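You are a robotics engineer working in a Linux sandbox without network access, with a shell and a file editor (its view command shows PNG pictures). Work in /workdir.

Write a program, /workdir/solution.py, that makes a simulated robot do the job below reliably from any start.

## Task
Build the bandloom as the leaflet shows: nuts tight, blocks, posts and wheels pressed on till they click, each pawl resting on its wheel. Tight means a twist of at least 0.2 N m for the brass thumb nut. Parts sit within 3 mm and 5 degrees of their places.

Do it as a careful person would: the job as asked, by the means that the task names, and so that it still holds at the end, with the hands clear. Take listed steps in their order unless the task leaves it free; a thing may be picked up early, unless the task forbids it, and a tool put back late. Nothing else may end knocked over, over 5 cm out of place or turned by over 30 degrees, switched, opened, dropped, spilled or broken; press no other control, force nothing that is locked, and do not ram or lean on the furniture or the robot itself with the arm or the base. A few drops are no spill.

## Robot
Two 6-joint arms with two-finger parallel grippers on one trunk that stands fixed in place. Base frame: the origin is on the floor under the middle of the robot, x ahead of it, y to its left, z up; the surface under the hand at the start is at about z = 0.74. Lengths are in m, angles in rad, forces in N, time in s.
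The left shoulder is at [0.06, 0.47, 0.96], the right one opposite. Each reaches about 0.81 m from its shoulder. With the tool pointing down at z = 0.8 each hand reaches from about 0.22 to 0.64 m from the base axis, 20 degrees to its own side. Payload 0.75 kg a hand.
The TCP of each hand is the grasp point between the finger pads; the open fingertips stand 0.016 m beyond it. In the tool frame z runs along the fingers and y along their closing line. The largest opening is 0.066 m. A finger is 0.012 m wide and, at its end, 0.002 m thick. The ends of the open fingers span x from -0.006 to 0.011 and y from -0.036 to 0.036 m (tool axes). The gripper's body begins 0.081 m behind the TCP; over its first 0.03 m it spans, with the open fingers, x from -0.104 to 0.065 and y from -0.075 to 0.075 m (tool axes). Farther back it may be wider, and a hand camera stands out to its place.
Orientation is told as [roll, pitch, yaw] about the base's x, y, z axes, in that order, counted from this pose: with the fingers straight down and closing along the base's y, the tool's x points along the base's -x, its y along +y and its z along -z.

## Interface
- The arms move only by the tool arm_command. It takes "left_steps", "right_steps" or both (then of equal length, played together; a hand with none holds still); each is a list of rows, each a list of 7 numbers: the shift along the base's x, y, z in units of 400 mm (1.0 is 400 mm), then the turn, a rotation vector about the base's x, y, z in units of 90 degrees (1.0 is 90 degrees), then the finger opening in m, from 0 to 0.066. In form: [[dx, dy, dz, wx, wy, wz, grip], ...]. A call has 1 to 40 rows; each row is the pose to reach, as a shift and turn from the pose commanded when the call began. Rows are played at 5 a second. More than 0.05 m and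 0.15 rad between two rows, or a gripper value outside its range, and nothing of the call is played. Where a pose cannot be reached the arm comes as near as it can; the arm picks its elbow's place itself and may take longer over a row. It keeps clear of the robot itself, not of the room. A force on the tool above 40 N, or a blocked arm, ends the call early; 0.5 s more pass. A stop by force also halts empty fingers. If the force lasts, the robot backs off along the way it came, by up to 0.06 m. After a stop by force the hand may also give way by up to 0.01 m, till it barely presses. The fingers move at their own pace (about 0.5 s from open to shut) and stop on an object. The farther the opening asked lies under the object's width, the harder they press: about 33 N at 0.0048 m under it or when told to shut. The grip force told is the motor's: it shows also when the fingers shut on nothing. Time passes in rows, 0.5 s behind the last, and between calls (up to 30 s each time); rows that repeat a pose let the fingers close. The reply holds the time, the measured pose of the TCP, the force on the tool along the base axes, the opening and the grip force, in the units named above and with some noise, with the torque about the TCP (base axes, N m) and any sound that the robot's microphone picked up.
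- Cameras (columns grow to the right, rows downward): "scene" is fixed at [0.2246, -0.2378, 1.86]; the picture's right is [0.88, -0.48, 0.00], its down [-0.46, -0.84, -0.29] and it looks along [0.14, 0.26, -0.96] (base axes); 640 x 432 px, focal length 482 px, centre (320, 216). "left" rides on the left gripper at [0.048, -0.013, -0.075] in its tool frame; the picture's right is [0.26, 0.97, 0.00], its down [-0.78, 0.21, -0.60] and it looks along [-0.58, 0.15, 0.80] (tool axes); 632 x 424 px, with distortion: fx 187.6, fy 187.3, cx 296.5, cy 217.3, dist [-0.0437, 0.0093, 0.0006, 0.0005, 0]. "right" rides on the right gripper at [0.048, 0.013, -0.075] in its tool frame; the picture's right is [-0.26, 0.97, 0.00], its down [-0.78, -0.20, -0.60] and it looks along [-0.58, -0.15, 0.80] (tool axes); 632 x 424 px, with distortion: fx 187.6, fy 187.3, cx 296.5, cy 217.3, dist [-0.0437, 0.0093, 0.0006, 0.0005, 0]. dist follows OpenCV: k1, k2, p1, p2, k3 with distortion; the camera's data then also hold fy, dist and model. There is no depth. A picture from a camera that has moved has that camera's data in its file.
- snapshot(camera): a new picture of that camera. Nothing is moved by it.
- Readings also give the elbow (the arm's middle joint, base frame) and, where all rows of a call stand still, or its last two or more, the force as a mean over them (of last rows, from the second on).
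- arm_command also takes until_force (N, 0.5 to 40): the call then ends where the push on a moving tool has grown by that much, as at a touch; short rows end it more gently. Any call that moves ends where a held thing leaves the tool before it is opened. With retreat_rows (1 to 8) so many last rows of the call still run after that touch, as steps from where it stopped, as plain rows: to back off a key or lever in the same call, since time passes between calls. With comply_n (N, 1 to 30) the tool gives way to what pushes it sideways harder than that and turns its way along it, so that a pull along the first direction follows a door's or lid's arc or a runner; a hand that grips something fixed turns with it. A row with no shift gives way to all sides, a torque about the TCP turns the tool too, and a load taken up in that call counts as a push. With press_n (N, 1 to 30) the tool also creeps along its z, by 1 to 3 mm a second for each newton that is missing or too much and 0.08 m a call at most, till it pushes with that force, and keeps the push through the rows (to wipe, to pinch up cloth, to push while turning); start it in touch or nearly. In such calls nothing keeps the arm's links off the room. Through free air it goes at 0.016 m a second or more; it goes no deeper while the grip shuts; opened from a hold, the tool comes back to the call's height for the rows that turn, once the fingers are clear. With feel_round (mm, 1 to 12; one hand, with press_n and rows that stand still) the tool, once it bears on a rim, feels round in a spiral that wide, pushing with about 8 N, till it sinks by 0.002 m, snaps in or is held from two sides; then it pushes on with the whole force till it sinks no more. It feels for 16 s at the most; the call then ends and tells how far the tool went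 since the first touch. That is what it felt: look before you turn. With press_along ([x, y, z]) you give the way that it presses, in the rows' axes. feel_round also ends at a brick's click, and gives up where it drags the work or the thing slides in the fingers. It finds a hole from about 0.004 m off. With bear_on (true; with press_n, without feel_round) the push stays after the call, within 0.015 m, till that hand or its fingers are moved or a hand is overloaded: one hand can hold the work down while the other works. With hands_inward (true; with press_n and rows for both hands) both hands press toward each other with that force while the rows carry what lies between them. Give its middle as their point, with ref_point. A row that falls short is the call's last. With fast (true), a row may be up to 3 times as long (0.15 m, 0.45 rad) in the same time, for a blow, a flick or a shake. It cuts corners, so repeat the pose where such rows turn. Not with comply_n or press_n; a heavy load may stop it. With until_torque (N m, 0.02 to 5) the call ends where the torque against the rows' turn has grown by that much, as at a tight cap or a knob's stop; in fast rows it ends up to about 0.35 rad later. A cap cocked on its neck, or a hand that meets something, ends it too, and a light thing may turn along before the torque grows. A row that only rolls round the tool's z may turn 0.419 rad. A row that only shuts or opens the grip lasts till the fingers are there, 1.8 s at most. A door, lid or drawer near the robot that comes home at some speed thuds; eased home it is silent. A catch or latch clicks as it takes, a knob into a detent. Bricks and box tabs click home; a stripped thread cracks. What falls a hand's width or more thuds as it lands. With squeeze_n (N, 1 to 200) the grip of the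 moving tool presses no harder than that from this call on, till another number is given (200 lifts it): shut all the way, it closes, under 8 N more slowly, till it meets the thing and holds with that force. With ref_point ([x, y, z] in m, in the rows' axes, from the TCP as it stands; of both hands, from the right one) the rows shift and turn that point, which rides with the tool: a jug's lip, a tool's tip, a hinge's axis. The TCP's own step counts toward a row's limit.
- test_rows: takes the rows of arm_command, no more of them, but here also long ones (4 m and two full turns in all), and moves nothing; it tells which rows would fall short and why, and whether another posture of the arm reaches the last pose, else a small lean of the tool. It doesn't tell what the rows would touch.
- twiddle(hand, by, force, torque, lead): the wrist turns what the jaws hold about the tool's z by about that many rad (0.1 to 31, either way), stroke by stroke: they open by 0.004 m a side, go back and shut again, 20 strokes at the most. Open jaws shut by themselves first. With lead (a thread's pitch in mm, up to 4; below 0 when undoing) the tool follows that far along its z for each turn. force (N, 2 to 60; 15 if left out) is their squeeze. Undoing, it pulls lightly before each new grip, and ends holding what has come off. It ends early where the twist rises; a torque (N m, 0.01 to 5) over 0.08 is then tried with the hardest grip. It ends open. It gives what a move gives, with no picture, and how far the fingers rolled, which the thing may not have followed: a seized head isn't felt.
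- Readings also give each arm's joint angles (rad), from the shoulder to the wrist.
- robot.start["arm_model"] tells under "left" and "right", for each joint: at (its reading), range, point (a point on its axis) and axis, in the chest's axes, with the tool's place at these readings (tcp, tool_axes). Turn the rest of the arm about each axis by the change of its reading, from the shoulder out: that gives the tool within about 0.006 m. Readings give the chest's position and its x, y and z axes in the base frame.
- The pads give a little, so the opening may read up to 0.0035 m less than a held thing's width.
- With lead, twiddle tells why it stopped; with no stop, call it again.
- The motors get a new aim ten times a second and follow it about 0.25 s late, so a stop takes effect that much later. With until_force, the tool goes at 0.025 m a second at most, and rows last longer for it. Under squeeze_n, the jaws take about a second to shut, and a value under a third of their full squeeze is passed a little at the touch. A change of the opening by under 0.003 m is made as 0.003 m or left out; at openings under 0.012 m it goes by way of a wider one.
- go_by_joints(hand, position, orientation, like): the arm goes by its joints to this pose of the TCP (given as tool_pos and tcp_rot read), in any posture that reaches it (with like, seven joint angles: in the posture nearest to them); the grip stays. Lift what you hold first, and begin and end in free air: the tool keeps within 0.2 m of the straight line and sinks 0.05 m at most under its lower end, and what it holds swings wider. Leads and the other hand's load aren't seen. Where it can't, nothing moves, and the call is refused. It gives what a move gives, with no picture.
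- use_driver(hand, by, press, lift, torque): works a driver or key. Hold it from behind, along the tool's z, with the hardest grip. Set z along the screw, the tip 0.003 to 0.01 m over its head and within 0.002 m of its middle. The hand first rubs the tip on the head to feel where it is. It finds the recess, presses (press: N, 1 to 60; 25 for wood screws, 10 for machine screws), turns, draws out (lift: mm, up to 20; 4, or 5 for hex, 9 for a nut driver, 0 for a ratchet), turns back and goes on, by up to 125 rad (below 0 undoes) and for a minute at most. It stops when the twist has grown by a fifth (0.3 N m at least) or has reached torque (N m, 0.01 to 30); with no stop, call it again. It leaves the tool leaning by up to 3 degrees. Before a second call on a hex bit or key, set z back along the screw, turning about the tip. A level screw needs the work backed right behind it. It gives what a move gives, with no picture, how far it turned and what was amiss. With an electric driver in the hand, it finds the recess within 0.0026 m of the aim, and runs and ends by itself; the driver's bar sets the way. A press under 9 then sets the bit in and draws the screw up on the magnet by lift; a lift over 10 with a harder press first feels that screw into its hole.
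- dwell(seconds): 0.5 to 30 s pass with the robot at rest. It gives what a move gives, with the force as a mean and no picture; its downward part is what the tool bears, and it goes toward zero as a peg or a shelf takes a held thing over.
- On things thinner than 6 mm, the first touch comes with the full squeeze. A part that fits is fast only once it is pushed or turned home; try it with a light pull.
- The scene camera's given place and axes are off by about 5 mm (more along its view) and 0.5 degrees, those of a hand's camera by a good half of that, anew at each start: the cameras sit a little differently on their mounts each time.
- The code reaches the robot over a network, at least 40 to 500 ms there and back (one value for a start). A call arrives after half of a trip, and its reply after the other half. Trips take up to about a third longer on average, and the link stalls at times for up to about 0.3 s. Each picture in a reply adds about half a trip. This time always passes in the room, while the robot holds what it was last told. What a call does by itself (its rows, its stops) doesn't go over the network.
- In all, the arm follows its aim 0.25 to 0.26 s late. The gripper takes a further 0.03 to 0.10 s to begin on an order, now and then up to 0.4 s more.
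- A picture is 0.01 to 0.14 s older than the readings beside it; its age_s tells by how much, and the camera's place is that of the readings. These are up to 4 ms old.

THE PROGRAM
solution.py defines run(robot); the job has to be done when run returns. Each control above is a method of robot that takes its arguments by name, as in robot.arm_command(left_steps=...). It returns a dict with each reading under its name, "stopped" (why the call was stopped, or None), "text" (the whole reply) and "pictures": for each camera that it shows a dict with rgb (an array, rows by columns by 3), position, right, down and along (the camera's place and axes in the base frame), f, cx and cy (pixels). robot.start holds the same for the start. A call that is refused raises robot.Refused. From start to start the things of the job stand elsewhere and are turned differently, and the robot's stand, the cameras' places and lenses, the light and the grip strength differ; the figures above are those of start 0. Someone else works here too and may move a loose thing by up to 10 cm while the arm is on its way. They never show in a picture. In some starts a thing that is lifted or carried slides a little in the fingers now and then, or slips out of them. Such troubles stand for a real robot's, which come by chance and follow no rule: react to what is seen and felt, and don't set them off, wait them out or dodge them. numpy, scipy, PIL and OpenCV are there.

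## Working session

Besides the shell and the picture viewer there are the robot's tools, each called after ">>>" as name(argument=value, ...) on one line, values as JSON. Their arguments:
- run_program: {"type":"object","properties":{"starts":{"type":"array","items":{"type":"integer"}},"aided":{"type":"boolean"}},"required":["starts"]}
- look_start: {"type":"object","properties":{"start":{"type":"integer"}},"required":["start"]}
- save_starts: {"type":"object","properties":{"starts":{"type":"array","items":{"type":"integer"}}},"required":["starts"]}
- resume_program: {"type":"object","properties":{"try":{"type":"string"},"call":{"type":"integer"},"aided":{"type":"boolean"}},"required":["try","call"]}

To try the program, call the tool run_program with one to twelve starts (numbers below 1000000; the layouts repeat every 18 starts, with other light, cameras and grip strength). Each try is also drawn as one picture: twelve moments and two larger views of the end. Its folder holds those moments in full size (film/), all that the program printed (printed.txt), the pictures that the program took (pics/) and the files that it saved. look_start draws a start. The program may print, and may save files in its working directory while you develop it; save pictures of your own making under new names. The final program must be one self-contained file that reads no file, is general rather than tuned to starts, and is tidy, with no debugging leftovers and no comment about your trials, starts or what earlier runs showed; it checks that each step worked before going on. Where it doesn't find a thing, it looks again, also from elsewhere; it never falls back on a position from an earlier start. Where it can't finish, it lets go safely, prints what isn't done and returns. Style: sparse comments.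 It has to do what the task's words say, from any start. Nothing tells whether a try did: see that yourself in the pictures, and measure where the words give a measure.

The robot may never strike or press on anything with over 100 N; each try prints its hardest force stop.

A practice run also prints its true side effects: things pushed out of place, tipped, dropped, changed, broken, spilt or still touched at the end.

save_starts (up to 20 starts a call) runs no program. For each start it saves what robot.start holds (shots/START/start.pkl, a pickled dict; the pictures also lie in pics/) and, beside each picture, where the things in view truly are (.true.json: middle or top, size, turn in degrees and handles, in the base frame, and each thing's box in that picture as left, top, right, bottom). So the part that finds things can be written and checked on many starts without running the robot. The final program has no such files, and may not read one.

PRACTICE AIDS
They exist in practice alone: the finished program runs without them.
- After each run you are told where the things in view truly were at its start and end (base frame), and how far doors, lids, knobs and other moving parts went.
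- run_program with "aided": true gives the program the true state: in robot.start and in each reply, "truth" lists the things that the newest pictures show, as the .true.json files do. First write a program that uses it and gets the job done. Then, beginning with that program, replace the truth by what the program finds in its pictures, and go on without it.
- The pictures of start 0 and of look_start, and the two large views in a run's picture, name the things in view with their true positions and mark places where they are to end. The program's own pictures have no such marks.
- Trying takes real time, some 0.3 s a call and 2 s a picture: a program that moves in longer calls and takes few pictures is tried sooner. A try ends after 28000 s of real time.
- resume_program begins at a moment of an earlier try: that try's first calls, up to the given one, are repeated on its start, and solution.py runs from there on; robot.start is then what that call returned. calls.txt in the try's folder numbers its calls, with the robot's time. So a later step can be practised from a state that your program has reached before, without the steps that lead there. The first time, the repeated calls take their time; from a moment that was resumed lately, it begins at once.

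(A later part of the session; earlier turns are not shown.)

```bash
cd /workdir; cat src/i_eyes.py src/j_hands.py
```

```text
# ---------------------------------------------------------------- moving about and looking

LEANS = [(0, 0, 0)] + [(t * np.cos(a), t * np.sin(a), 0) for t in (0.3, 0.6, 0.85) for a in np.arange(8) * PI / 4]
STANCES = (expm(LEANS)[:, None] @ ROUND[::2, :3, :3] @ DOWN).reshape(-1, 3, 3)
RESTING, HELD = (0.001, 0.001, 0.0004, 0.02, 0.02, 0.04), (0.0015, 0.0003, 0.0012, 0.02, 0.05, 0.02)
NEAR, FAR = np.array([0.24, -0.56]), np.array([0.77, 0.84])


class Mishap(Exception):
    """Something did not go as meant."""


class Eyes:
    """The arms with their cameras, and what is known of the table. The mat is the first of the things."""

    def __init__(self, robot):
        self.robot, self.arms = robot, [Arm(robot, 'left'), Arm(robot, 'right')]
        self.things, self.loom, self.still, self.scene = [], [], [], None
        self.rng = np.random.default_rng(0)

    @property
    def base(self):
        return self.loom[0]

    def other(self, arm):
        return self.arms[arm.sign > 0]

    def loose(self, kind=None):
        return [t for t in self.things if t.kind in ([kind] if kind else KINDS) and t not in self.loom and not t.in_hand]

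    def room(self, *without, arm=None, floor=TABLE):
        return Room([t for t in self.things if t not in without and not t.in_hand], self.other(arm).solids() if arm else (), floor)

    def scenery(self):
        return self.things + [Thing(LIMBS[shape], T) for arm in self.arms for shape, T in [(RAIL, arm.tool())] + hand_solids(arm.tool(), arm.gap)[1:]]

    def check(self, arm):
        """After a move: notes where the held part is, and whether it is still there."""
        thing = arm.held
        if thing:
            thing.T = arm.tool() @ arm.hold
            if arm.gap < 0.6 * arm.width or 'left the tool' in str(arm.stopped):
                arm.held, arm.load, thing.in_hand, thing.lost = None, 0.0, False, True
                raise Mishap(f'the {thing.kind.name} slipped out')
        if arm.stopped:
            raise Mishap(f'the {arm.side} arm stopped: {arm.stopped}')

    def travel(self, arm, T, grip=None, floor=TABLE):
        arm.bias, arm.gap = np.eye(4), arm.gap if grip is None else grip
        path = route(arm, arm.joints(T), self.room(arm=arm, floor=floor))
        if path is None:
            raise Mishap(f'no way for the {arm.side} arm')
        arm.glide(path, grip=grip)
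        self.check(arm)

    def line(self, arm, T, speed=0.01, **how):
        arm.glide(list(arm.joints(between(arm.tool(), T, np.array([0.5, 1])))), speed, **how)
        self.check(arm)

    def settle(self, arm, T, tolerance=0.0008):
        arm.settle(arm.joints(T), tolerance)
        self.check(arm)

    def park(self, arm, floor=TABLE):
        T = pose(expm(-1.1 * arm.sign * EZ) @ DOWN, (0.18, 0.23 * arm.sign, 1.0))
        if not arm.held and norm(arm.tool()[:3, 3] - T[:3, 3]) > 0.03:
            self.travel(arm, T, floor=floor)

    def overview(self):
        """A picture from the scene camera."""
        view = View(self.robot.snapshot(camera='scene')['pictures']['scene'])
        view.T = self.scene.T if self.scene else view.T
        view.cover([solid for arm in self.arms for solid in arm.solids()])
        return view

    def tour(self, arm, spots, count, height, seen=None, variety=0.3):
        """Pictures of the spots from so many places, with the hand above the height; `seen` adds up how well each was shown."""
        seen, views = np.zeros(len(spots)) if seen is None else seen, []
        hand = np.concatenate([apply(T, shape.corners) for shape, T in hand_solids(np.eye(4), WIDEST)])
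        R, own = STANCES[self.rng.integers(len(STANCES), size=4000)], spots[np.argsort(-arm.sign * spots[:, 1])[:len(spots) * 3 // 5 + 1]]
        xy = own[self.rng.integers(len(own), size=len(R)), :2] + self.rng.normal(0, 0.04, (len(R), 2))
        T = pose(R, np.c_[xy, height + 0.02 - (R[:, 2] @ hand.T).min(1) + self.rng.exponential(0.03, len(R)) * (height < 0.82)])
        T = T[(slack(arm.joints(T)) > 0.08) & (T[:, 0, 3] > 0.24)][:1200]
        lens = copy.copy(View(self.robot.start['pictures'][arm.side]))
        lens.T = arm.eye()
        lens.cover(hand_solids(np.eye(4), WIDEST)[1:])
        X = apply(np.float32(inv(T @ arm.eye())), np.float32(spots))
        uv, far = lens.lens(X), np.linalg.norm(X, axis=2)
        shown = ((uv > 12) & (uv < lens.size - 12)).all(-1) & ~lens.covered.ravel()[lens.cells(uv)] & (X[..., 2] > 0.4 * far)
        worth = shown * ((T @ arm.eye())[:, 2:3, 3] - MAT) / far * (0.2 / far.clip(0.12)) ** 2 * min(1, len(spots) / 100 + 0.2)
        room, q, novelty = self.room(arm=arm), arm.joints(T), np.full(len(T), 1.5)
        self.park(self.other(arm))
        while len(views) < count and novelty.any():
            i = np.argmax((1 - np.exp(-worth)) @ np.exp(-seen) * novelty ** variety + 1e-9 * novelty)
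            novelty[i] = 0
            if room.clearance(hand_solids(T[i], WIDEST), 0.025) >= 0.025:
                self.travel(arm, T[i], WIDEST, height)
                views.append(arm.snapshot())
                seen += worth[i] * views[-1].open_to(spots, [t.solid for t in self.loom])
                novelty = np.minimum(novelty, np.linalg.norm((q - q[i]) * (1, 1, 1, 1, 1.3, 0.5), axis=1))
        self.park(arm, height)
        return views

    def survey(self):
        """Finds the mat and the base, calibrates the arms by them, and finds the parts."""
        for arm in self.arms:
            arm.go_by_joints(arm.joints(pose(expm(-1.1 * arm.sign * EZ) @ DOWN, (0.18, 0.23 * arm.sign, 1.0))))
        scene = self.scene = self.overview()
        mat = find_slab(scene, SHEET, TABLE, (0.5, 0.1), (0.12, 0.22), (-0.24, 0.24), (-1.5, 0, -1.5), 0.18)
        plate = find_slab(scene, PLATE, MAT, mat.T[:2, 3], (0.1, 0.16), (0, PI), (0, 4, 0))
        self.things = [mat, find_slab(scene, LEAFLET, TABLE, mat.T[:2, 3] + (0.31, 0), (0.06, 0.17), (-0.33, 0.33), (-3, 0, 0.5))]
        spots = apply(mat.T, grid(np.arange(-0.17, 0.18, 0.04), np.arange(-0.43, 0.46, 0.04), [0.005]))
        seen, views = np.zeros(len(spots)), []
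        for arm in self.arms:
            own = self.tour(arm, spots, 6, 0.86, seen, 1)
            fit_mount(arm, own)
            align_roughly(arm, [arm.locate(v) for v in own], scene, mat, plate)
            views += own
        for sigmas in ((9, 8, 7, 6, 5, 4), (4, 3, 3, 2, 2, 1.5)):
            calibrate(self.arms, [v.arm.locate(v) for v in views], scene, [mat, plate], [plate], sigmas)
        self.loom = [max((Thing(BASE, T) for T in plate.T @ HALF_TURN), key=lambda base: rate(base, views, []))]
        self.things += self.loom + [Thing(kind, mat.T @ T) for kind, T in FITTINGS]
        spots = apply(mat.T, grid(np.arange(-0.21, 0.24, 0.04), np.arange(-0.53, 0.66, 0.04), [0.005]))
        spots = spots[level_at(self.things, spots) < MAT + 0.005]
        seen = np.zeros(len(spots))
        views += self.tour(self.arms[1], spots[spots[:, 1] < mat.T[1, 3] + 0.1], 8, 0.835)
        views += self.tour(self.arms[0], spots[spots[:, 1] > mat.T[1, 3] - 0.1], 5, 0.86)
        for sigmas in ((3, 2, 2, 1.5, 1.2, 1), (3, 2.5, 2, 1.5, 1.5, 1.2)):
            calibrate(self.arms, views, scene, [mat, self.base] + [t for t in self.loose() if t.fit > 0.52], self.things, sigmas)
            for thing, (_, T) in zip(self.things[3:], FITTINGS):
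                thing.T = mat.T @ T
            self.things = [t for t in self.things if t.merit > 0.05]
            for thing in self.loose():
                refine(thing, best_views(views + [scene], thing, self.things, 6)[0], self.things)
            find(KINDS[1:], views + [scene], self.things, NEAR, FAR)
        for thing in self.loose():
            thing.lost = thing.merit < 0.04
        self.still = self.loose()
        log('survey', self, views)  #dbg

    def align(self, views, *free):
        """Fits the views, the loom and the free things to one another, and notes the things that aren't where they were."""
        marks = [t for t in self.things if t.kind in (SHEET, BASE) or t in free or t.kind in KINDS and not t.in_hand and not t.lost
                 and min(norm(t.centre - v.T[:3, 3]) for v in views) < 0.12 + t.shape.radius]
        prior = spread(*[(0.0015, 0.006)] * len(views), (0.001, 0.001, 0.0002, 0.001, 0.001, 0.005), *[RESTING] * len(free))
        fits = adjust([(v, t) for t in marks for v in views], [[v] for v in views] + [self.loom] + [[t] for t in free], prior,
                      (3, 2.5, 2, 1.5, 1.2, 1), self.scenery())[2].reshape(len(marks), len(views), 2)
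        for thing, (count, fit) in zip(marks, np.swapaxes(fits, 1, 2)):
            thing.fit = count @ fit / (count.sum() + 8)
            thing.lost = thing.kind in KINDS[1:] and thing not in self.loom and count.sum() > 30 and thing.fit < 0.2
        log('look', self, views[-1], marks)  #dbg

    def look(self, arm, *free):
        """Takes a picture with the hand, and corrects by it where the hand is, the free things, and the part in the hand."""
        view = arm.snapshot()
        before = view.T
        self.align([view], *free)
        arm.bias = view.T @ inv(before) @ arm.bias
        if arm.held:
            self.look_in_hand(arm, view)
        return view

    def look_in_hand(self, arm, view):
        def fitted(T):
            trial = copy.copy(thing)
            trial.T, R = T, tool[:3, :3]
            motion = np.block([[R, np.cross(R.T, trial.centre - apply(tool, TIP)).T], [0 * R, R]])
            adjust([(view, trial)], [[trial]], motion @ spread(HELD) @ motion.T, (6, 5, 4, 3, 2, 1.5, 1.2, 1), scenery)
            return rate(trial, [view], scenery), trial.T

        thing, tool = arm.held, arm.tool()
        scenery = [t for t in self.scenery() if t is not thing]
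        thing.fit, thing.T = fitted(tool @ arm.hold)
        if thing.fit < 0.55:
            poses = tool @ pose(expm(grid((0, -0.2, 0.2), np.arange(-0.64, 0.65, 0.08), [0])), TIP) @ pose(p=-TIP) @ arm.hold
            shifts = grid(np.arange(-5, 6), [0], np.arange(-5, 6)) * 0.0025 @ tool[:3, :3].T
            scores = edge_scores(view, thing.shape, poses, shifts, 3, 80)
            fit, T = max((fitted(moved(poses[i], shifts[np.argmax(scores[i])])) for i in np.argsort(-scores.max(1))[:5]), key=lambda x: x[0])
            thing.fit, thing.T = (fit, T) if fit > thing.fit + 0.08 else (thing.fit, thing.T)
        log('hold', self, view, diff(inv(tool) @ thing.T, arm.hold), thing.fit)  #dbg
        arm.hold = inv(tool) @ thing.T

    def lacking(self):
        return [kind for kind in KINDS if sum(t.kind is kind for t in self.things) < kind.count]

    def search(self, kinds, centre, reach, count, doubt):
        """Looks about the centre from several places, for parts of these kinds that are lacking."""
        lo, hi = np.maximum(centre[:2] - reach, NEAR), np.minimum(centre[:2] + reach, FAR)
        spots = grid(*[np.linspace(a, b, int((b - a) / 0.04) + 2) for a, b in zip(lo, hi)], [MAT + 0.005])
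        height, views = MAT + (0.1 if PLAIN in kinds or EARED in kinds else 0.05 if reach < 0.2 else 0.08), []
        for arm in self.arms:
            own = spots[(spots[:, 1] - 0.03) * arm.sign > -0.08] if reach > 0.05 else spots[:99 * bool((centre[1] - 0.03) * arm.sign > 0)]
            views += self.tour(arm, own, int(np.ceil(count * len(own) / len(spots))), height) if len(own) else []
        for view in views:
            self.align([view])
        find(kinds, views + [self.overview()], self.things, lo - 0.05, hi + 0.05, doubt)
        log('say', 'search', [k.name for k in kinds], centre, reach, [(t.centre, round(t.merit, 2)) for t in self.things[-1:] if t.kind in kinds])  #dbg

    def take_stock(self):
        """With both hands out of the way, sees what has moved since the last time, and finds whatever is lost."""
        for arm in self.arms:
            self.park(arm)
        old, self.scene = self.scene, self.overview()
        change = (tones(cv2.blur(self.scene.rgb, (2, 2))) - tones(cv2.blur(old.rgb, (2, 2)))) / np.float32([0.14, 0.1, 0.35])
        for thing in self.loose():
            P = apply(thing.T, thing.shape.skin(0.004))
            P = P[self.scene.open_to(P, in_front(old, thing, self.things)) & old.open_to(P)]
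            if len(P) and thing in self.still and np.mean(abs(sample(change, old.project(P))).max(1) > 1) > 0.45:
                thing.lost = True
        for thing in [t for t in self.loose() if t.lost]:
            log('say', 'lost', thing.kind.name, thing.centre)  #dbg
            self.things.remove(thing)
            missing = sum(t.kind is thing.kind for t in self.things)
            for reach, count, doubt in ((0.03, 3, 0), (0.12, 5, 0.1)):
                if sum(t.kind is thing.kind for t in self.things) == missing:
                    self.search([thing.kind], thing.centre, reach + thing.shape.radius / 2, count, doubt)
        self.still = self.loose()


# ---------------------------------------------------------------- taking, passing and putting down

class Hands(Eyes):
    def reach(self, arm, thing, G):
        """From just behind it, goes to the pose G in the thing's frame."""
        self.line(arm, thing.T @ G @ shift(z=-0.012))
        self.line(arm, thing.T @ G, 0.005)
        self.settle(arm, thing.T @ G, 0.001)

    def close(self, arm, thing, G, width):
        tip = pose(p=TIP)
        miss = diff(inv(thing.T @ G @ tip) @ arm.tool() @ tip, np.eye(4))
        axis = max((sign * axis for _, axis, _ in thing.kind.pinches for sign in (1, -1)), key=lambda axis: axis @ G[:3, 1])
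        G = G @ tip if thing.kind.round else pose(swing(G[:3, 1], axis) @ G[:3, :3], apply(G, TIP))
        arm.set_grip(0)
        log('say', '  close', arm.side, thing.kind.name, 'miss', mm(miss), 'gap', mm([arm.gap, width]), arm.squeeze)  #dbg
        if abs(arm.gap - width) > 0.003:
            self.back_off(arm, width)
            thing.lost = not thing.in_hand
            raise Mishap(f'the fingers missed the {thing.kind.name}')
        arm.held, arm.hold, arm.width = thing, tip @ inv(G @ nudged(np.eye(4), miss * (1, 0, 1, 0, 1, 0))), arm.gap
        arm.load, thing.in_hand = thing.kind.mass, True
        self.still = [t for t in self.still if t is not thing]

    def back_off(self, arm, width):
        arm.set_grip(width + 2 * SPARE)
        self.line(arm, arm.tool() @ shift(z=-BACK))

    def let_go(self, arm):
        arm.held.in_hand = self.other(arm).held is arm.held
        arm.held, arm.load = None, 0.0
        self.back_off(arm, arm.width)

    def pick(self, arm, thing, G, width):
        self.park(self.other(arm))
        far = [T for T in thing.T @ G @ pose(p=np.outer((0.085, 0.07, 0.055), -EZ)) if slack(arm.joints(T)) > 0.03][:1]
        for T in far + [None]:
            if T is not None or not far:
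                self.travel(arm, thing.T @ G @ shift(z=-BACK) if T is None else T, width + 2 * SPARE)
            else:
                self.line(arm, thing.T @ G @ shift(z=-BACK), 0.02)
            before = thing.T
            self.look(arm, thing)
            log('say', '  seen', mm(diff(thing.T, before)), 'fit %.2f' % thing.fit)  #dbg
            if thing.lost or thing.fit < 0.38 and thing in self.still:
                thing.lost = True
                raise Mishap(f'the {thing.kind.name} is not where it was')
        self.reach(arm, thing, G)
        self.close(arm, thing, G, width)
        self.line(arm, moved(arm.tool(), 0.03 * EZ), 0.006)
        self.look(arm)

    def hand_over(self, giver, T, G, width):
        """Holds the part out at T for the other hand, which takes it at G in the part's frame."""
        taker, thing = self.other(giver), giver.held
        self.travel(giver, T @ inv(giver.hold))
        self.look_in_hand(giver, giver.snapshot())
        self.travel(taker, thing.T @ G @ shift(z=-BACK), width + 2 * SPARE)
        self.look_across(taker, thing)
        self.reach(taker, thing, G)
        self.close(taker, thing, G, width)
        self.let_go(giver)
        self.check(taker)
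        self.park(giver)
        self.look_in_hand(taker, taker.snapshot())

    def look_across(self, arm, thing):
        """Corrects where the hand is by the part that the other hand holds."""
        view, scenery = arm.snapshot(), self.scenery()
        before = view.T
        adjust([(view, thing)], [[view], [thing]], spread((0.0015, 0.006), (0.0003, 0.015)), (5, 4, 3, 2.5, 2, 1.5, 1.2, 1), scenery)
        arm.bias = view.T @ inv(before) @ arm.bias
        log('look', self, view, [thing])  #dbg
        log('say', '  across fit %.2f' % rate(thing, [view], scenery))  #dbg

    def fetch(self, things, destination):
        """Brings one of the things into a hand that can take it to a station. Returns the arm and the part's pose there."""
        kind = things[0].kind
        for _ in range(6):
            planner = Planner(self.arms, kind, self.room())
            end, cost, links = destination(planner), 12, []
            holder = next((arm for arm in self.arms if arm.held), None)
            for thing in [None] if holder else things:
                skews = (0,) if kind.round or kind.mass > 0.03 else (0, -0.15, 0.15, -0.3, 0.3)
                start = thing and Station(planner, thing.T @ kind.same, self.room(thing), 0.03 * EZ, skews=skews)
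                option = planner.chain(start, end, cost)
                if option[1]:
                    (cost, links), chosen = option, (thing, start)
            log('say', 'plan', kind.name, '%.1f' % cost, ['LR'[a] + '%.0f' % (planner.widths[g] / MM) for a, g in links])  #dbg
            if not links:
                raise Mishap(f'no way to move the {kind.name}')
            (a, g), (thing, start) = links[0], chosen
            if not holder:
                self.pick(self.arms[a], thing, inv(thing.T) @ start.best(a, g)[1], planner.widths[g])
            elif len(links) > 1:
                self.hand_over(holder, *planner.meetings[a, g, links[1][1]], planner.widths[links[1][1]])
            else:
                return holder, end.best(a, g)[0]
            log('checkpoint', self, 'holding ' + kind.name)  #dbg
        raise Mishap(f'the {kind.name} does not come to lie right in the hand')

    def put_aside(self, thing, taken=()):
        """Lays the thing on a free spot nearby; `taken` are solids to keep away from as well."""
        kind, room = thing.kind, Room([t for t in self.things if t is not thing], taken)
        spots = grid(np.arange(self.things[0].T[0, 3] - 0.15, 0.62, 0.015), np.arange(-0.55, 0.75, 0.015))
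        free = np.array([(np.linalg.norm(room.middles[:, :2] - p, axis=1) - room.radii).min() for p in spots]) - kind.shape.radius
        levels = level_at(self.things, spots[:, None] + ROUND[::3, :2, 0] * (kind.shape.radius + 0.015))
        reach = np.min([np.linalg.norm(spots - arm.shoulder[:2], axis=1) for arm in self.arms], 0)
        cost = np.linalg.norm(spots - thing.centre[:2], axis=1) + 10 * (0.04 - free).clip(0) + 3 * (reach - 0.5).clip(0) + 9 * (np.ptp(levels, axis=1) > 0.002)
        i, yaws = np.argmin(cost), np.arange(1 if kind.round else 12) * PI / 6
        poses = np.concatenate([kind.resting(up, yaws, np.tile(spots[i], (len(yaws), 1)), levels[i, 0]) for up in kind.ups[:1]])
        poses = (poses[:, None] @ kind.same).reshape(-1, 4, 4)
        arm, T = self.fetch([thing], lambda planner: Station(planner, poses, self.room(thing), 0.02 * EZ))
        self.travel(arm, moved(T, 0.025 * EZ) @ inv(arm.hold))
        self.look(arm)
        self.line(arm, T @ inv(arm.hold), 0.005, push=-3 * EZ)
        self.let_go(arm)
        thing.T = rested(kind, thing.T, self.things)
        self.look(arm, thing)
```

```bash
cd /workdir; cat src/k_build.py; cat dev/dry.py dev/harness.py dev/x_j.py
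```

```text
# ---------------------------------------------------------------- building

def dragged(T, pin, way, steps=6):
    """The base's poses while one of its pins is dragged straight along each of the ways."""
    T, path = np.broadcast_to(T, (len(way), 4, 4)), []
    for _ in range(steps):
        r = T[:, :3, :3] @ pin * (1, 1, 0)
        spin = np.cross(r, way / steps) / (0.1 ** 2 + (r * r).sum(1, keepdims=True))
        T = nudged(T, np.c_[way / steps - np.cross(spin, r), spin])
        path.append(T)


class Builder(Hands):
    def __init__(self, robot):
        super().__init__(robot)
        self.steps = goals()

    def stretch(self, T):
        """How awkward the places on a base at these poses are for the arms."""
        places = [goal for step in self.steps for goal in step if goal.kind in (NUT, BLOCK, POST, BOBBIN)]
        P = apply(T, [goal.T[:3, 3] for goal in places])[..., :2]
        far = np.min([np.linalg.norm(P - arm.shoulder[:2], axis=-1) for arm in self.arms], 0)
        return ((far - [0.56 if goal.kind is NUT else 0.585 for goal in places]).clip(0) ** 2) @ [20000 if goal.kind is NUT else 600 for goal in places]

    def beside(self, T, things, margin):
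        """For each pose of the base, which of the things are nearer to its outline than the margin."""
        return np.array([(abs(apply(inv(T), apply(t.T, t.shape.skin(0.01))))[..., :2] - PLATE.shape.hi[:2]).max(-1).min(-1) < margin for t in things])

    def site_base(self):
        """Drags the base by a pin to where the arms reach its places, and clears the ground there first."""
        mat = self.things[0]
        for _ in range(12):
            small = [t for t in self.loose() if t.shape.radius < 0.06]
            fixed = [t for t in self.things[1:] if t not in small + self.loom]
            ways, best = grid(*[np.arange(-12, 13) * 0.01] * 2, [0]), (np.inf,)
            for x, y, _, h in PINS[:6]:
                pin = np.array([x, y, h]) * MM
                path = dragged(self.base.T, pin, ways)
                corners = apply(inv(mat.T) @ path[-1], PLATE.shape.corners)
                overhang = np.maximum(mat.shape.lo - corners, corners - mat.shape.hi)[..., :2].max((1, 2)).clip(0)
                near = self.beside(path[-1], small, 0.02) | self.beside(path[2], small, 0.005)
                cost = (self.stretch(path[-1]) + 0.7 * near.sum(0) + (overhang / 0.01) ** 2 + 4 * np.linalg.norm(ways, axis=1) + ways.any(1) * (0.7 + 0.5 * (h < 20))
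                        + 9 * (self.beside(path[-1], fixed, 0.012) | self.beside(path[2], fixed, 0.004)).sum(0)
                        + 99 * ways.any(1) * (norm((apply(self.base.T, pin) - self.arms[0].shoulder)[:2]) > 0.66))
                i = np.argmin(cost)
                if cost[i] < best[0]:
                    best = cost[i], pin, ways[i], path[:, i], [t for t, close in zip(small, near[:, i]) if close]
            _, pin, way, path, blocking = best
            log('say', 'site', best[0], mm(pin, 0), mm(way, 0), 'stretch', self.stretch(self.base.T), self.stretch(path[-1]), [t.kind.name for t in blocking])  #dbg
            if blocking:
                self.put_aside(blocking[0], [(PLATE.shape, T @ at_mm(y=y)) for T in path[[2, -1]] for y in (0, -30)])
            elif way.any():
                self.drag(pin, way)
            else:
                return
            log('checkpoint', self, 'site')  #dbg

    def drag(self, pin, way):
        arm, start = self.arms[0], apply(self.base.T, pin - 0.007 * EZ * (pin[2] > 0.02) - 0.006 * EZ * (pin[2] < 0.02))
        self.park(self.other(arm))
        out = unit((start - arm.shoulder) * (1, 1, 0))
        options = [pose(expm(np.cross(out, EZ) * tilt) @ expm(EZ * heading(out)) @ DOWN, start) @ pose(p=-TIP) for tilt in (0, 0.2, 0.4, 0.6)]
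        T = next(T for T in options if slack(arm.joints(moved(T, np.array([0 * way, way, 0.03 * EZ])))).min() > 0.1)
        G = inv(self.base.T) @ T
        self.travel(arm, T @ shift(z=-BACK), 0.02)
        self.look(arm)
        self.reach(arm, self.base, G)
        arm.set_grip(0)
        before = arm.tool()
        if arm.gap > 0.003:
            self.line(arm, moved(before, way), 0.005, push=unit(way) * 6)
            way = (arm.tool() - before)[:3, 3] * (1, 1, 0)
            self.base.T = dragged(self.base.T, pin, way[None], 30)[-1, 0]
        self.back_off(arm, 0.01)
        self.line(arm, moved(arm.tool(), 0.04 * EZ), grip=WIDEST)
        self.find_base(arm, pin)

    def find_base(self, arm, pin):
        view, before = arm.snapshot(), self.base.T
        centre = pose(p=apply(self.base.T, pin))
        poses = centre @ turn(EZ, np.arange(-0.2, 0.2, 0.01)) @ inv(centre) @ self.base.T
        self.base.T = poses[np.argmax(edge_scores(view, BASE.shape, poses, box_of(0.004, 0.002), 2, 200).max(1))]
        adjust([(view, self.base)], [self.loom], spread(FLAT), (6, 5, 4, 3, 2, 1.5), self.scenery())
        self.look(arm)
        log('say', '  dragged', 'against the model', mm(diff(self.base.T, before)))  #dbg

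    def insert(self, arm, goal, P):
        """Puts the held part into its place; P is its pose there, in the base's frame."""
        def tool(out):
            return moved(self.base.T @ P, -way * out) @ inv(arm.hold)

        def off():
            return diff(inv(self.base.T) @ arm.held.T, P)

        way = self.base.T[:3, :3] @ goal.way
        self.park(self.other(arm))
        self.travel(arm, tool(goal.depth + 0.02))
        self.look(arm)
        for attempt in range(8):
            self.line(arm, tool(goal.depth + 0.004), 0.005)
            self.look(arm)
            self.settle(arm, tool(goal.depth + 0.002), 0.0006)
            log('say', '  hover', mm(off()))  #dbg
            self.line(arm, tool(goal.depth - 0.005), 0.002)
            log('say', '  tap', mm(off()), arm.force)  #dbg
            if -off()[:3] @ goal.way < goal.depth - 0.0025:
                break
        else:
            raise Mishap(f'the {goal.kind.name} does not go in')
        self.line(arm, tool(0), 0.003, push=way * 5)
        log('say', '  down', mm(off()), arm.force)  #dbg
        self.look(arm)
        log('say', '  seen', mm(off()))  #dbg

    def place(self, goal):
        held = [arm.held for arm in self.arms if arm.held]
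        arm, T = self.fetch(held or self.loose(goal.kind), lambda planner: goal.station(planner, self.base, self.room()))
        thing = arm.held
        self.insert(arm, goal, inv(self.base.T) @ T)
        log('checkpoint', self, 'inserted ' + goal.kind.name)  #dbg
        self.let_go(arm)
        thing.T, goal.thing = goal.kind.nearest(self.base.T @ goal.T, thing.T), thing
        self.look(arm, thing)
        self.loom.append(thing)
        log('say', '  placed', mm(diff(inv(self.base.T) @ thing.T, goal.kind.nearest(goal.T, inv(self.base.T) @ thing.T))))  #dbg
        log('checkpoint', self, 'placed ' + goal.kind.name)  #dbg
# kinematic dry run of the job on cached layouts: no pictures, ideal arms
from ds import *
import loom,io
BUF=io.StringIO();loom.BUF=BUF
exec(open('/workdir/dev/harness.py').read().replace("open('trace.txt','a')","BUF"),loom.__dict__)
loom.HOOKS['checkpoint']=lambda *a:0
N=dict(calls=0,rows=0,looks=0)
def play(s,aims,grip=None,**how):
    s.grip=s.grip if grip is None else float(np.clip(grip,0,WIDEST));N['calls']+=1;N['rows']+=len(aims)
    s.gap=max(s.grip,getattr(s,'want',.0056)) if s.grip==0 else s.grip;s.aim=aims[-1];s.stopped=None;s.text='';return True
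glide0=Arm.glide
def glide(s,path,*a,**k):
    glide0(s,path,*a,**k);s.q=path[-1]
    if slack(s.q)<-.02: loom.say('OUT OF RANGE',s.side,s.q)
    return True
Arm.play,Arm.glide=play,glide;Arm.snapshot=lambda s:None
def count(*a,**k): N['looks']+=1
loom.rate=lambda t,*a:1
route0=loom.route
def route(arm,q,room,*a):
    p=route0(arm,q,room,*a)
    if p is None: loom.say('NOROUTE slack %.2f'%slack(q),'clear',[round(room.clearance([s]),3) for s in arm.solids(arm.q)[:-1]],[round(room.clearance([s]),3) for s in arm.solids(q)[:-1]],arm.q.round(1),q.round(1))
    return p
loom.route=route
close0=Builder.close
def close(s,arm,t,G,w): arm.want=w;close0(s,arm,t,G,w)
Builder.close=close;drag0=Builder.drag
def drag(s,*a): s.arms[0].want=.0056;drag0(s,*a)
Builder.drag=drag
Builder.take_stock=lambda s:[s.park(a) for a in s.arms]
for name in ('look','look_in_hand','look_across','find_base'): setattr(Builder,name,count)
def make(n):
    arms,scene,things,views=cached(n,'found');job=Builder(arms[0].robot);job.arms=arms;job.things=things;job.loom=[t for t in things if t.kind is BASE]
    for a in arms: a.q=a.joints(pose(expm(-1.1*a.sign*EZ)@DOWN,(.18,.23*a.sign,1)))
    for t in job.loose():
        if t.shape.radius<.06 and strain(t,[x for x in things if x.kind in (SHEET,BASE)])>.001 and lowest([t.solid])<level_at(things,t.centre): t.T=moved(t.T,EZ*(level_at(things,t.centre)-lowest([t.solid])).clip(0,.004))
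    return job
if __name__=='__main__':
  for n in map(int,sys.argv[1:]):
    job=make(n);t0=time.process_time();BUF.truncate(0);BUF.seek(0);N.update(calls=0,rows=0,looks=0);fails=[]
    try: job.site_base()
    except Mishap as e: fails.append('site: %s'%e)
    for step in job.steps:
        for goal in step:
            try: job.take_stock();job.place(goal)
            except (Mishap,IndexError) as e:
                fails.append(str(e));loom.say('FAIL',e)
                t=next((a.held for a in job.arms if a.held),None) or (job.loose(goal.kind)+[None])[0]
                for a in job.arms: a.held=None;a.gap=WIDEST;a.q=a.joints(pose(expm(-1.1*a.sign*EZ)@DOWN,(.18,.23*a.sign,1)))
                if t: fails[-1]+=' %s%s'%(t.centre.round(2),t.T[2,:3].round(1));t.in_hand=False;t.T=job.base.T@goal.T;job.loom.append(t)
    txt=BUF.getvalue();open('/tmp/dry%d.txt'%n,'w').write(txt)
    print(n,'%.0fs'%(time.process_time()-t0),*N.values(),'base',job.base.T[:2,3].round(3),'%.0f'%np.degrees(heading(job.base.T[:3,0])),'str %.1f'%job.stretch(job.base.T),'site',txt.count('site'),'closes',txt.count('close'),'oor',txt.count('OUT OF'),fails,flush=True)
# dev harness: call counting, checkpoints, overlays
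import io, traceback, glob
sys.path.insert(0,'/workdir/dev')
def mm(x,k=1): return ' '.join('%.*f'%(k,v*1e3) for v in np.ravel(x))
OUT=open('trace.txt','a')
def say(*a): print('[%d]'%Proxy.n,*a,file=OUT,flush=True)
class Proxy:
    n=0;last=None
    def __init__(s,r): s.r=r;s.start=r.start;s.Refused=r.Refused
    def __getattr__(s,name):
        f=getattr(s.r,name)
        def call(**k):
            Proxy.n+=1
            try: out=f(**k)
            except s.Refused as e: say('REFUSED',name,str(e)[:200]);raise
            if 'left_tool_pos' in out:
                Proxy.last=(Proxy.n,key(out))
                extra=[l for l in out['text'].splitlines() if not any(l.startswith(p) for p in ('clock','left_','right_','chest','left joints allow','right joints allow'))]
                if extra or out['stopped']: say('  >>',name,out['stopped'] or '',' / '.join(l for l in extra if l!=out['stopped'])[:400])
            return out
        return call
def key(r): return '%.1f_%s'%(r['clock'],'_'.join('%.4f'%x for x in np.r_[r['left_tool_pos'][:2],r['right_tool_pos'][:2]]))
NAMED={k.name+str(i):k for i,k in enumerate(KINDS+[SHEET,LEAFLET,PLATE]+[k for k,_ in FITTINGS])}
NAMED.update({'shape'+n:k.shape for n,k in list(NAMED.items())})
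class Out(pickle.Pickler):
    def persistent_id(s,o):
        if isinstance(o,Proxy): return 'robot'
        if isinstance(o,(Kind,Shape)): return next(n for n,k in NAMED.items() if k is o)
    def reducer_override(s,o):
        if isinstance(o,np.random.Generator): return np.random.default_rng,(int(o.bit_generator.state['state']['state']%1000),)
        if isinstance(o,View): o.maps={}
        if isinstance(o,type) and o.__module__==View.__module__: return str,('cls:'+o.__name__,)
        if type(o).__module__==View.__module__ and not isinstance(o,type) and not callable(o): return getattr,(Maker,type(o).__name__),o.__dict__
        return NotImplemented
class _Maker:
    def __getattr__(s,n): c=globals()[n];return c.__new__(c)
    def __reduce__(s): raise
Maker=_Maker()
Out.persistent_id0=Out.persistent_id
Out.persistent_id=lambda s,o:'maker' if o is Maker else s.persistent_id0(o)
def dump(o,path):
    with open(path,'wb') as f: Out(f).dump(o)
def undump(path,robot=None):
    class In(pickle.Unpickler):
        def persistent_load(s,n): return robot if n=='robot' else Maker if n=='maker' else NAMED[n]
    return In(open(path,'rb')).load()
def checkpoint(job,what=''):
    os.makedirs('/workdir/dev/ck',exist_ok=True)
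    dump((Proxy.last[0],job),'/workdir/dev/ck/%s.pkl'%Proxy.last[1]);say('== checkpoint',Proxy.last[0],what,'cpu %.0f'%time.process_time())
def on_hold(job,view,d,f):
    say('  hold',mm(d),'fit %.2f'%f);on_look(job,view,[t for t in job.things if t in job.loom or t.kind is SHEET])
def on_look(job,view,marks):
    import lib
    held=[a.held for a in job.arms if a.held]
    im=lib.label(lib.overlay(view,marks+[h for h in held if h not in marks],1.5,(110,40,480,370),scenery=job.scenery(),gamma=.8),Proxy.n)
    cv2.imwrite('look%04d.jpg'%Proxy.n,im,[cv2.IMWRITE_JPEG_QUALITY,88])
    dump((job,view),'look%04d.pkl'%Proxy.n) if KEEP else 0
KEEP=True
def on_survey(job,views):
    dump((job,views),'survey.pkl')
    say(' '.join('%s %s'%(k.name[:3],','.join('%d'%(100*t.merit) for t in job.things if t.kind is k)+'-'*(k.count-sum(t.kind is k for t in job.things))) for k in KINDS[1:]))
HOOKS.update(look=on_look,survey=on_survey,checkpoint=checkpoint,say=say,hold=on_hold)
def begin(robot,cls):
    robot=Proxy(robot)
    if robot.start['clock']>0:
        num=lambda k:np.array(k.split('_'),float)*(.01,1,1,1,1)
        f=min(sorted(glob.glob('/workdir/dev/ck/*.pkl'),key=os.path.getmtime)[::-1],key=lambda f:round(abs(num(os.path.basename(f)[:-4])-num(key(robot.start))).max(),3))
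        assert abs(num(os.path.basename(f)[:-4])-num(key(robot.start))).max()<.01,(f,key(robot.start))
        n,job=undump(f,robot);Proxy.n=n;Proxy.last=(n,key(robot.start))
        job.__class__=cls
        for k,v in cls(robot).__dict__.items(): job.__dict__.setdefault(k,v)
        for t in job.things: t.__dict__.setdefault('lost',False)
        for a in job.arms: a.read(robot.start)
        return job,True
    return cls(robot),False
exec(open('/workdir/dev/harness.py').read())
def run(robot):
    job,resumed=begin(robot,Builder)
    try:
        if not hasattr(job,'steps'): job.steps=goals()
        job.site_base()
        for goal in job.steps[0]: job.place(goal)
    except Exception: say(traceback.format_exc()[-900:])
    savelog()
```

```bash
cd /workdir; cat src/c_see.py
```

```text
# ---------------------------------------------------------------- pictures and edge fitting

def sample(image, uv):
    uv = np.asarray(uv, np.float32)
    flat = uv.reshape(-1, 2)
    flat = np.concatenate([flat, np.zeros((-len(flat) % 256 + 256, 2), np.float32)]).reshape(-1, 256, 2)
    out = cv2.remap(image, flat, None, cv2.INTER_LINEAR, borderMode=cv2.BORDER_REPLICATE)
    return out.reshape((-1,) + image.shape[2:])[:uv.size // 2].reshape(uv.shape[:-1] + image.shape[2:]).astype(np.float32)


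def strength(g):
    g = np.maximum(g - 0.8, 0)
    return g / (g + 3.0)


class View:
    """A picture with its camera; T is the camera's pose, x to the right, y down, z along the view."""

    def __init__(self, picture):
        self.rgb = np.asarray(picture['rgb'], np.uint8)
        u, _, v = np.linalg.svd(np.array([picture['right'], picture['down'], picture['along']]).T)
        self.T = self.told = pose(u @ v, picture['position'])
        self.f = np.array([picture['f'], picture.get('fy', picture['f'])])
        self.c = np.array([picture['cx'], picture['cy']]) - 0.5
        self.dist = np.array(picture.get('dist', np.zeros(5)), float)
        self.size = np.array(self.rgb.shape[1::-1])
        self.covered = np.zeros(self.size[::-1] // 2, bool)
        self.maps, self.arm = {}, None

    def lens(self, X):
        """Pixels of points in the camera's frame."""
        k1, k2, p1, p2 = self.dist[:4].tolist()
        z = np.maximum(X[..., 2], 1e-3)
        x, y = X[..., 0] / z, X[..., 1] / z
        r2 = np.minimum(x * x + y * y, 6)
        k = 1 + r2 * (k1 + k2 * r2)
        return np.stack([x * k + 2 * p1 * x * y + p2 * (r2 + 2 * x * x),
                         y * k + p1 * (r2 + 2 * y * y) + 2 * p2 * x * y], -1) * self.f + self.c

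    def project(self, P):
        return self.lens((np.asarray(P) - self.T[:3, 3]) @ self.T[:3, :3])

    def flow(self, P):
        """Pixels of the points, and how they move for a metre along each world axis."""
        uv = self.project(P[..., None, :] + np.eye(4, 3, -1) * 1e-5)
        return uv[..., 0, :], (uv[..., 1:, :] - uv[..., :1, :]) * 1e5

    def cells(self, uv):
        """Flat indices into the half-size maps; whatever is out of the picture falls on their rim."""
        w, h = self.size // 2
        return np.clip(uv[..., 1] * 0.5 + 0.25, 0, h - 1).astype(np.int32) * w + np.clip(uv[..., 0] * 0.5 + 0.25, 0, w - 1).astype(np.int32)

    def cover(self, solids, grow=2):
        """Marks the (shape, pose) pairs as hiding what is behind them."""
        mask = self.covered.astype(np.uint8)
        for shape, T in solids:
            for hull in shape.hulls:
                P = apply(T, hull)
                P = ((P[:, None] + np.linspace(0, 1, 5)[:, None, None, None] * (P - P[:, None])).reshape(-1, 3) - self.T[:3, 3]) @ self.T[:3, :3]
                P = P[P[:, 2] > 0.3 * np.hypot(P[:, 0], P[:, 1])]
                if len(P) > 2:
                    outline = cv2.convexHull((self.lens(P) / 2).astype(np.int32))
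                    cv2.fillConvexPoly(mask, outline, 1)
                    cv2.polylines(mask, [outline], True, 1, 2 * grow)
        self.covered, self.maps = mask > 0, {}

    def open_to(self, P, others=(), covers=True):
        """Which points are in the picture and not behind the hand or the given (shape, pose) pairs."""
        uv = self.project(P)
        ok = ((uv > 3) & (uv < self.size - 4)).all(-1) & ~(self.covered.ravel()[self.cells(uv)] & covers)
        for shape, T in others:
            back, i = inv(T), np.flatnonzero(ok)
            if len(i):
                ok[i] = ~shape.hides(apply(back, P[i]), apply(back, self.T[:3, 3]))
        return ok

    def edge_map(self, reach):
        """Half-size maps of edge strength within reach, above that of the neighbourhood, for twelve directions."""
        if reach not in self.maps:
            tone = cv2.GaussianBlur(np.sqrt(self.rgb.astype(np.float32) + 12) * 16, (0, 0), 0.7)
            gx, gy = cv2.Sobel(tone, -1, 1, 0, scale=1 / 8), cv2.Sobel(tone, -1, 0, 1, scale=1 / 8)
            a, b, c = (cv2.transform(x, np.full((1, 3), 1 / 3)) for x in (gx * gx, gy * gy, gx * gy))
            level, way = strength(0.6 * np.sqrt(a + b)), (cv2.phase(a - b, 2 * c) * (127.9 / PI)).astype(np.uint8)
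            disc = cv2.getStructuringElement(cv2.MORPH_ELLIPSE, (2 * reach + 1,) * 2)
            maps = []
            for i in range(12):
                x = level * cv2.LUT(way, np.exp(5 * np.cos(np.arange(256) * PI / 128 - i * PI / 6) - 5).astype(np.float32))
                x = cv2.GaussianBlur(cv2.resize(cv2.dilate(x, disc), self.size // 2, interpolation=cv2.INTER_AREA), (0, 0), 0.3 * reach + 0.1)
                x = (x - 0.7 * cv2.blur(x, (4 * reach + 7,) * 2)) * ~self.covered
                x[[0, -1]], x[:, [0, -1]] = 0, 0
                maps.append((127 * x).astype(np.int8).ravel())
            self.maps[reach] = np.array(maps)
        return self.maps[reach]


def facing(shape, eye):
    """Which edge samples are outlines or creases seen from the eyes, given in the shape's frame."""
    a, b = (eye.astype(np.float32) @ N.T.astype(np.float32) - (shape.P * N).sum(1).astype(np.float32) for N in (shape.N1, shape.N2))
    return a * b < 0, (np.minimum(a, b) > 0.002) & ~shape.smooth


def edge_scores(view, shape, poses, shifts, reach, count=40):
    """For each pose and each shift of it: the mean edge strength along the shape's edges."""
    maps, (w, h) = view.edge_map(reach), view.size // 2
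    shifts, scores = np.c_[shifts, np.ones(len(shifts))].T.astype(np.float32), []
    for part in np.array_split(poses, len(poses) * max(count * shifts.shape[1], 4 * len(shape.P)) // 400000 + 1):
        if not len(part):
            continue
        outline, crease = facing(shape, apply(inv(part), view.T[:3, 3]))
        total = np.cumsum((outline + np.float32(0.5) * crease) * (shape.length * shape.exposed).astype(np.float32), axis=1)
        i = np.array([np.searchsorted(t, (np.arange(count) + 0.5) / count * t[-1]) for t in total])
        R = np.swapaxes(part[:, :3, :3], 1, 2)
        uv, flow = view.flow(shape.P[i] @ R + part[:, None, :3, 3])
        t = ((shape.T[i] @ R)[..., None, :] @ flow)[..., 0, :]
        bins = np.round(np.arctan2(t[..., 0], -t[..., 1]) * 12 / PI).astype(np.int32) % 12
        motion = (np.concatenate([flow, uv[..., None, :] + 0.5], -2) / 2).reshape(-1, 4, 2).astype(np.float32)
        u, v = (np.clip(motion[..., k] @ shifts, 0, n - 1).astype(np.int32) for k, n in enumerate((int(w), int(h))))
        v *= int(w)
        v += u
        v += bins.reshape(-1, 1) * maps.shape[1]
        scores.append(maps.take(v).reshape(len(part), count, -1).sum(1, dtype=np.int32))
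    return np.concatenate(scores) / np.float32(127 * count)


class Edges:
    """The edge samples of one shape that one view can show."""

    def __init__(self, view, shape, T, others=(), covers=True, spacing=2.5):
        self.view = view
        eye = apply(inv(T), view.T[:3, 3])
        outline, crease = facing(shape, eye)
        i = np.flatnonzero((outline | crease) & shape.exposed)
        P = apply(T, shape.P[i])
        span = np.linalg.norm(view.project(P + shape.T[i] @ T[:3, :3].T * shape.length[i, None]) - view.project(P), axis=1)
        keep = np.diff(np.floor(np.r_[0, np.cumsum(np.minimum(span, spacing))] / spacing)) > 0
        i, P = i[keep], P[keep]
        ok = view.open_to(P, others, covers)
        ok[ok] = ~shape.hides(shape.P[i[ok]], eye)
        i = i[ok]
        self.outline, self.line, self.P, self.T = outline[i], shape.line[i], shape.P[i], shape.T[i]

    def __len__(self):
        return len(self.P)

    def place(self, T):
        """World points, their pixels, the edge normals there, and the motion along them for a metre along each world axis."""
        P = apply(T, self.P)
        uv, flow = self.view.flow(P)
        t = unit(((self.T @ T[:3, :3].T)[:, None] @ flow)[:, 0])
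        n = np.stack([-t[:, 1], t[:, 0]], 1)
        return P, uv, n, (flow @ n[..., None])[..., 0]

    def contrast(self, uv, n, offsets):
        """Steepness of the picture across each sample at evenly spaced offsets, and its brightness there."""
        step = offsets[1] - offsets[0]
        k = max(1, int(round(0.75 / step)))
        grid = uv[:, None] + n[:, None] * (offsets[0] + step * np.arange(-k, len(offsets) + k))[:, None]
        along = np.stack([n[:, 1], -n[:, 0]], 1)[:, None] * 0.8
        tone = (sample(self.view.rgb, grid + along) + sample(self.view.rgb, grid - along)) / 2
        joined = ((self.line[1:] == self.line[:-1]) & (abs(np.diff(uv, axis=0)).max(1) < 14))[:, None, None].astype(np.float32)
        total, count = tone.copy(), np.ones((len(tone), 1, 1), np.float32)
        total[1:] += tone[:-1] * joined
        total[:-1] += tone[1:] * joined
        count[1:] += joined
        count[:-1] += joined
        total /= count
        g = (total[:, 2 * k:] - total[:, :-2 * k]) / (2 * k * step)
        return np.sqrt((g * g).mean(2)), total[:, k:-k].mean(2)

    def match(self, uv, n, sigma):
        """For each sample: the offset of the picture's edge along the normal, the trust in it, and how well it fits."""
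        step = 0.5 if sigma < 2.1 else 1.0 if sigma < 5 else 2.0
        k = int(np.ceil((2.2 * sigma + 1) / step))
        s = np.arange(-k, k + 1) * step
        g, tone = self.contrast(uv, n, s)
        a, b, c = g[:, :-2], g[:, 1:-1], g[:, 2:]
        at = s[1:-1] + step * np.clip(0.5 * (c - a) / np.maximum(2 * b - a - c, 1e-6), -0.5, 0.5)
        w = (b >= a) * (b > c) * strength(8 * b / np.sqrt(tone[:, 1:-1] + 12)) * np.exp(-0.5 * (at / sigma) ** 2)
        total = w.sum(1)
        return (w * at).sum(1) / (total + 1e-9), total / (total + 0.25), w.max(1)


class Thing:
    def __init__(self, kind, T):
        self.kind, self.shape, self.T = kind, kind.shape, T
        self.in_hand, self.lost, self.fit, self.merit = False, False, 1.0, 1.0

    @property
    def centre(self):
        return apply(self.T, self.kind.centre)

    @property
    def solid(self):
        return self.shape, self.T


def in_front(view, thing, things):
    """The solids that may hide a part of the thing."""
    others = [t for t in things if t is not thing and t.kind is not SHEET]
    rays = np.array([apply(t.T, t.shape.middle) for t in [thing] + others]) - view.T[:3, 3]
    far, radii = np.linalg.norm(rays, axis=1), np.array([t.shape.radius for t in [thing] + others])
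    cone = np.arcsin(np.minimum(radii / far, 1)) + PI * (radii > far)
    near = (angle(rays, rays[0]) < cone + cone[0]) & (far - radii < far[0] + radii[0])
    return [t.solid for t, close in zip(others, near[1:]) if close]


def spread(*sizes):
    """The covariance of independent motions, each given as (shift, turn) or as six numbers."""
    return np.diag(np.concatenate([np.repeat(s, 6 // len(s)) for s in sizes]) ** 2 + 1e-14)


def adjust(pairs, groups, prior, sigmas, scenery=(), offset=0.0):
    """Moves each group of views and things as one body until the edges of the (view, thing) pairs fit.

    prior is the covariance of the groups' motions, offset how far they have moved already.
    Returns that motion, its covariance, and each pair's count of samples and mean fit.
    """
    trust, x = np.linalg.inv(prior), np.zeros(6 * len(groups)) + offset
    for k, sigma in enumerate(sigmas):
        if k % 3 == 0:
            edges = [Edges(v, t.shape, t.T, in_front(v, t, scenery), not t.in_hand) for v, t in pairs]
        origins = [getattr(g[0], 'centre', g[0].T[:3, 3]) for g in groups]
        H, b, fits = trust.copy(), -trust @ x, np.zeros((len(pairs), 2))
        for (view, thing), e, fit in zip(pairs, edges, fits):
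            if len(e) < 3:
                continue
            P, uv, n, G = e.place(thing.T)
            r, w, good = e.match(uv, n, sigma)
            fit[:] = len(e), np.average(good, weights=1 + e.outline)
            signs = [(i, (thing in g) - (view in g)) for i, g in enumerate(groups) if (thing in g) != (view in g)]
            if signs:
                J = np.concatenate([s * np.c_[G, np.cross(P - origins[i], G)] for i, s in signs], 1)
                cols = np.concatenate([6 * i + np.arange(6) for i, _ in signs])
                shared = np.bincount(e.line, w)[e.line] * (0.02 + (G * G).sum(1) * 0.00012 ** 2)
                w = w * (0.6 + 0.4 * e.outline) / (0.25 * sigma ** 2 + shared)
                H[np.ix_(cols, cols)] += (J.T * w) @ J
                b[cols] += J.T @ (w * r)
        step = np.linalg.solve(H, b) * (1.25 if k < len(sigmas) - 1 else 1)
        x += step
        for g, origin, s in zip(groups, origins, step.reshape(-1, 6)):
            motion = nudged(pose(p=origin), s) @ pose(p=-origin)
            for member in g:
                member.T = motion @ member.T
    return x, np.linalg.inv(H), fits
```

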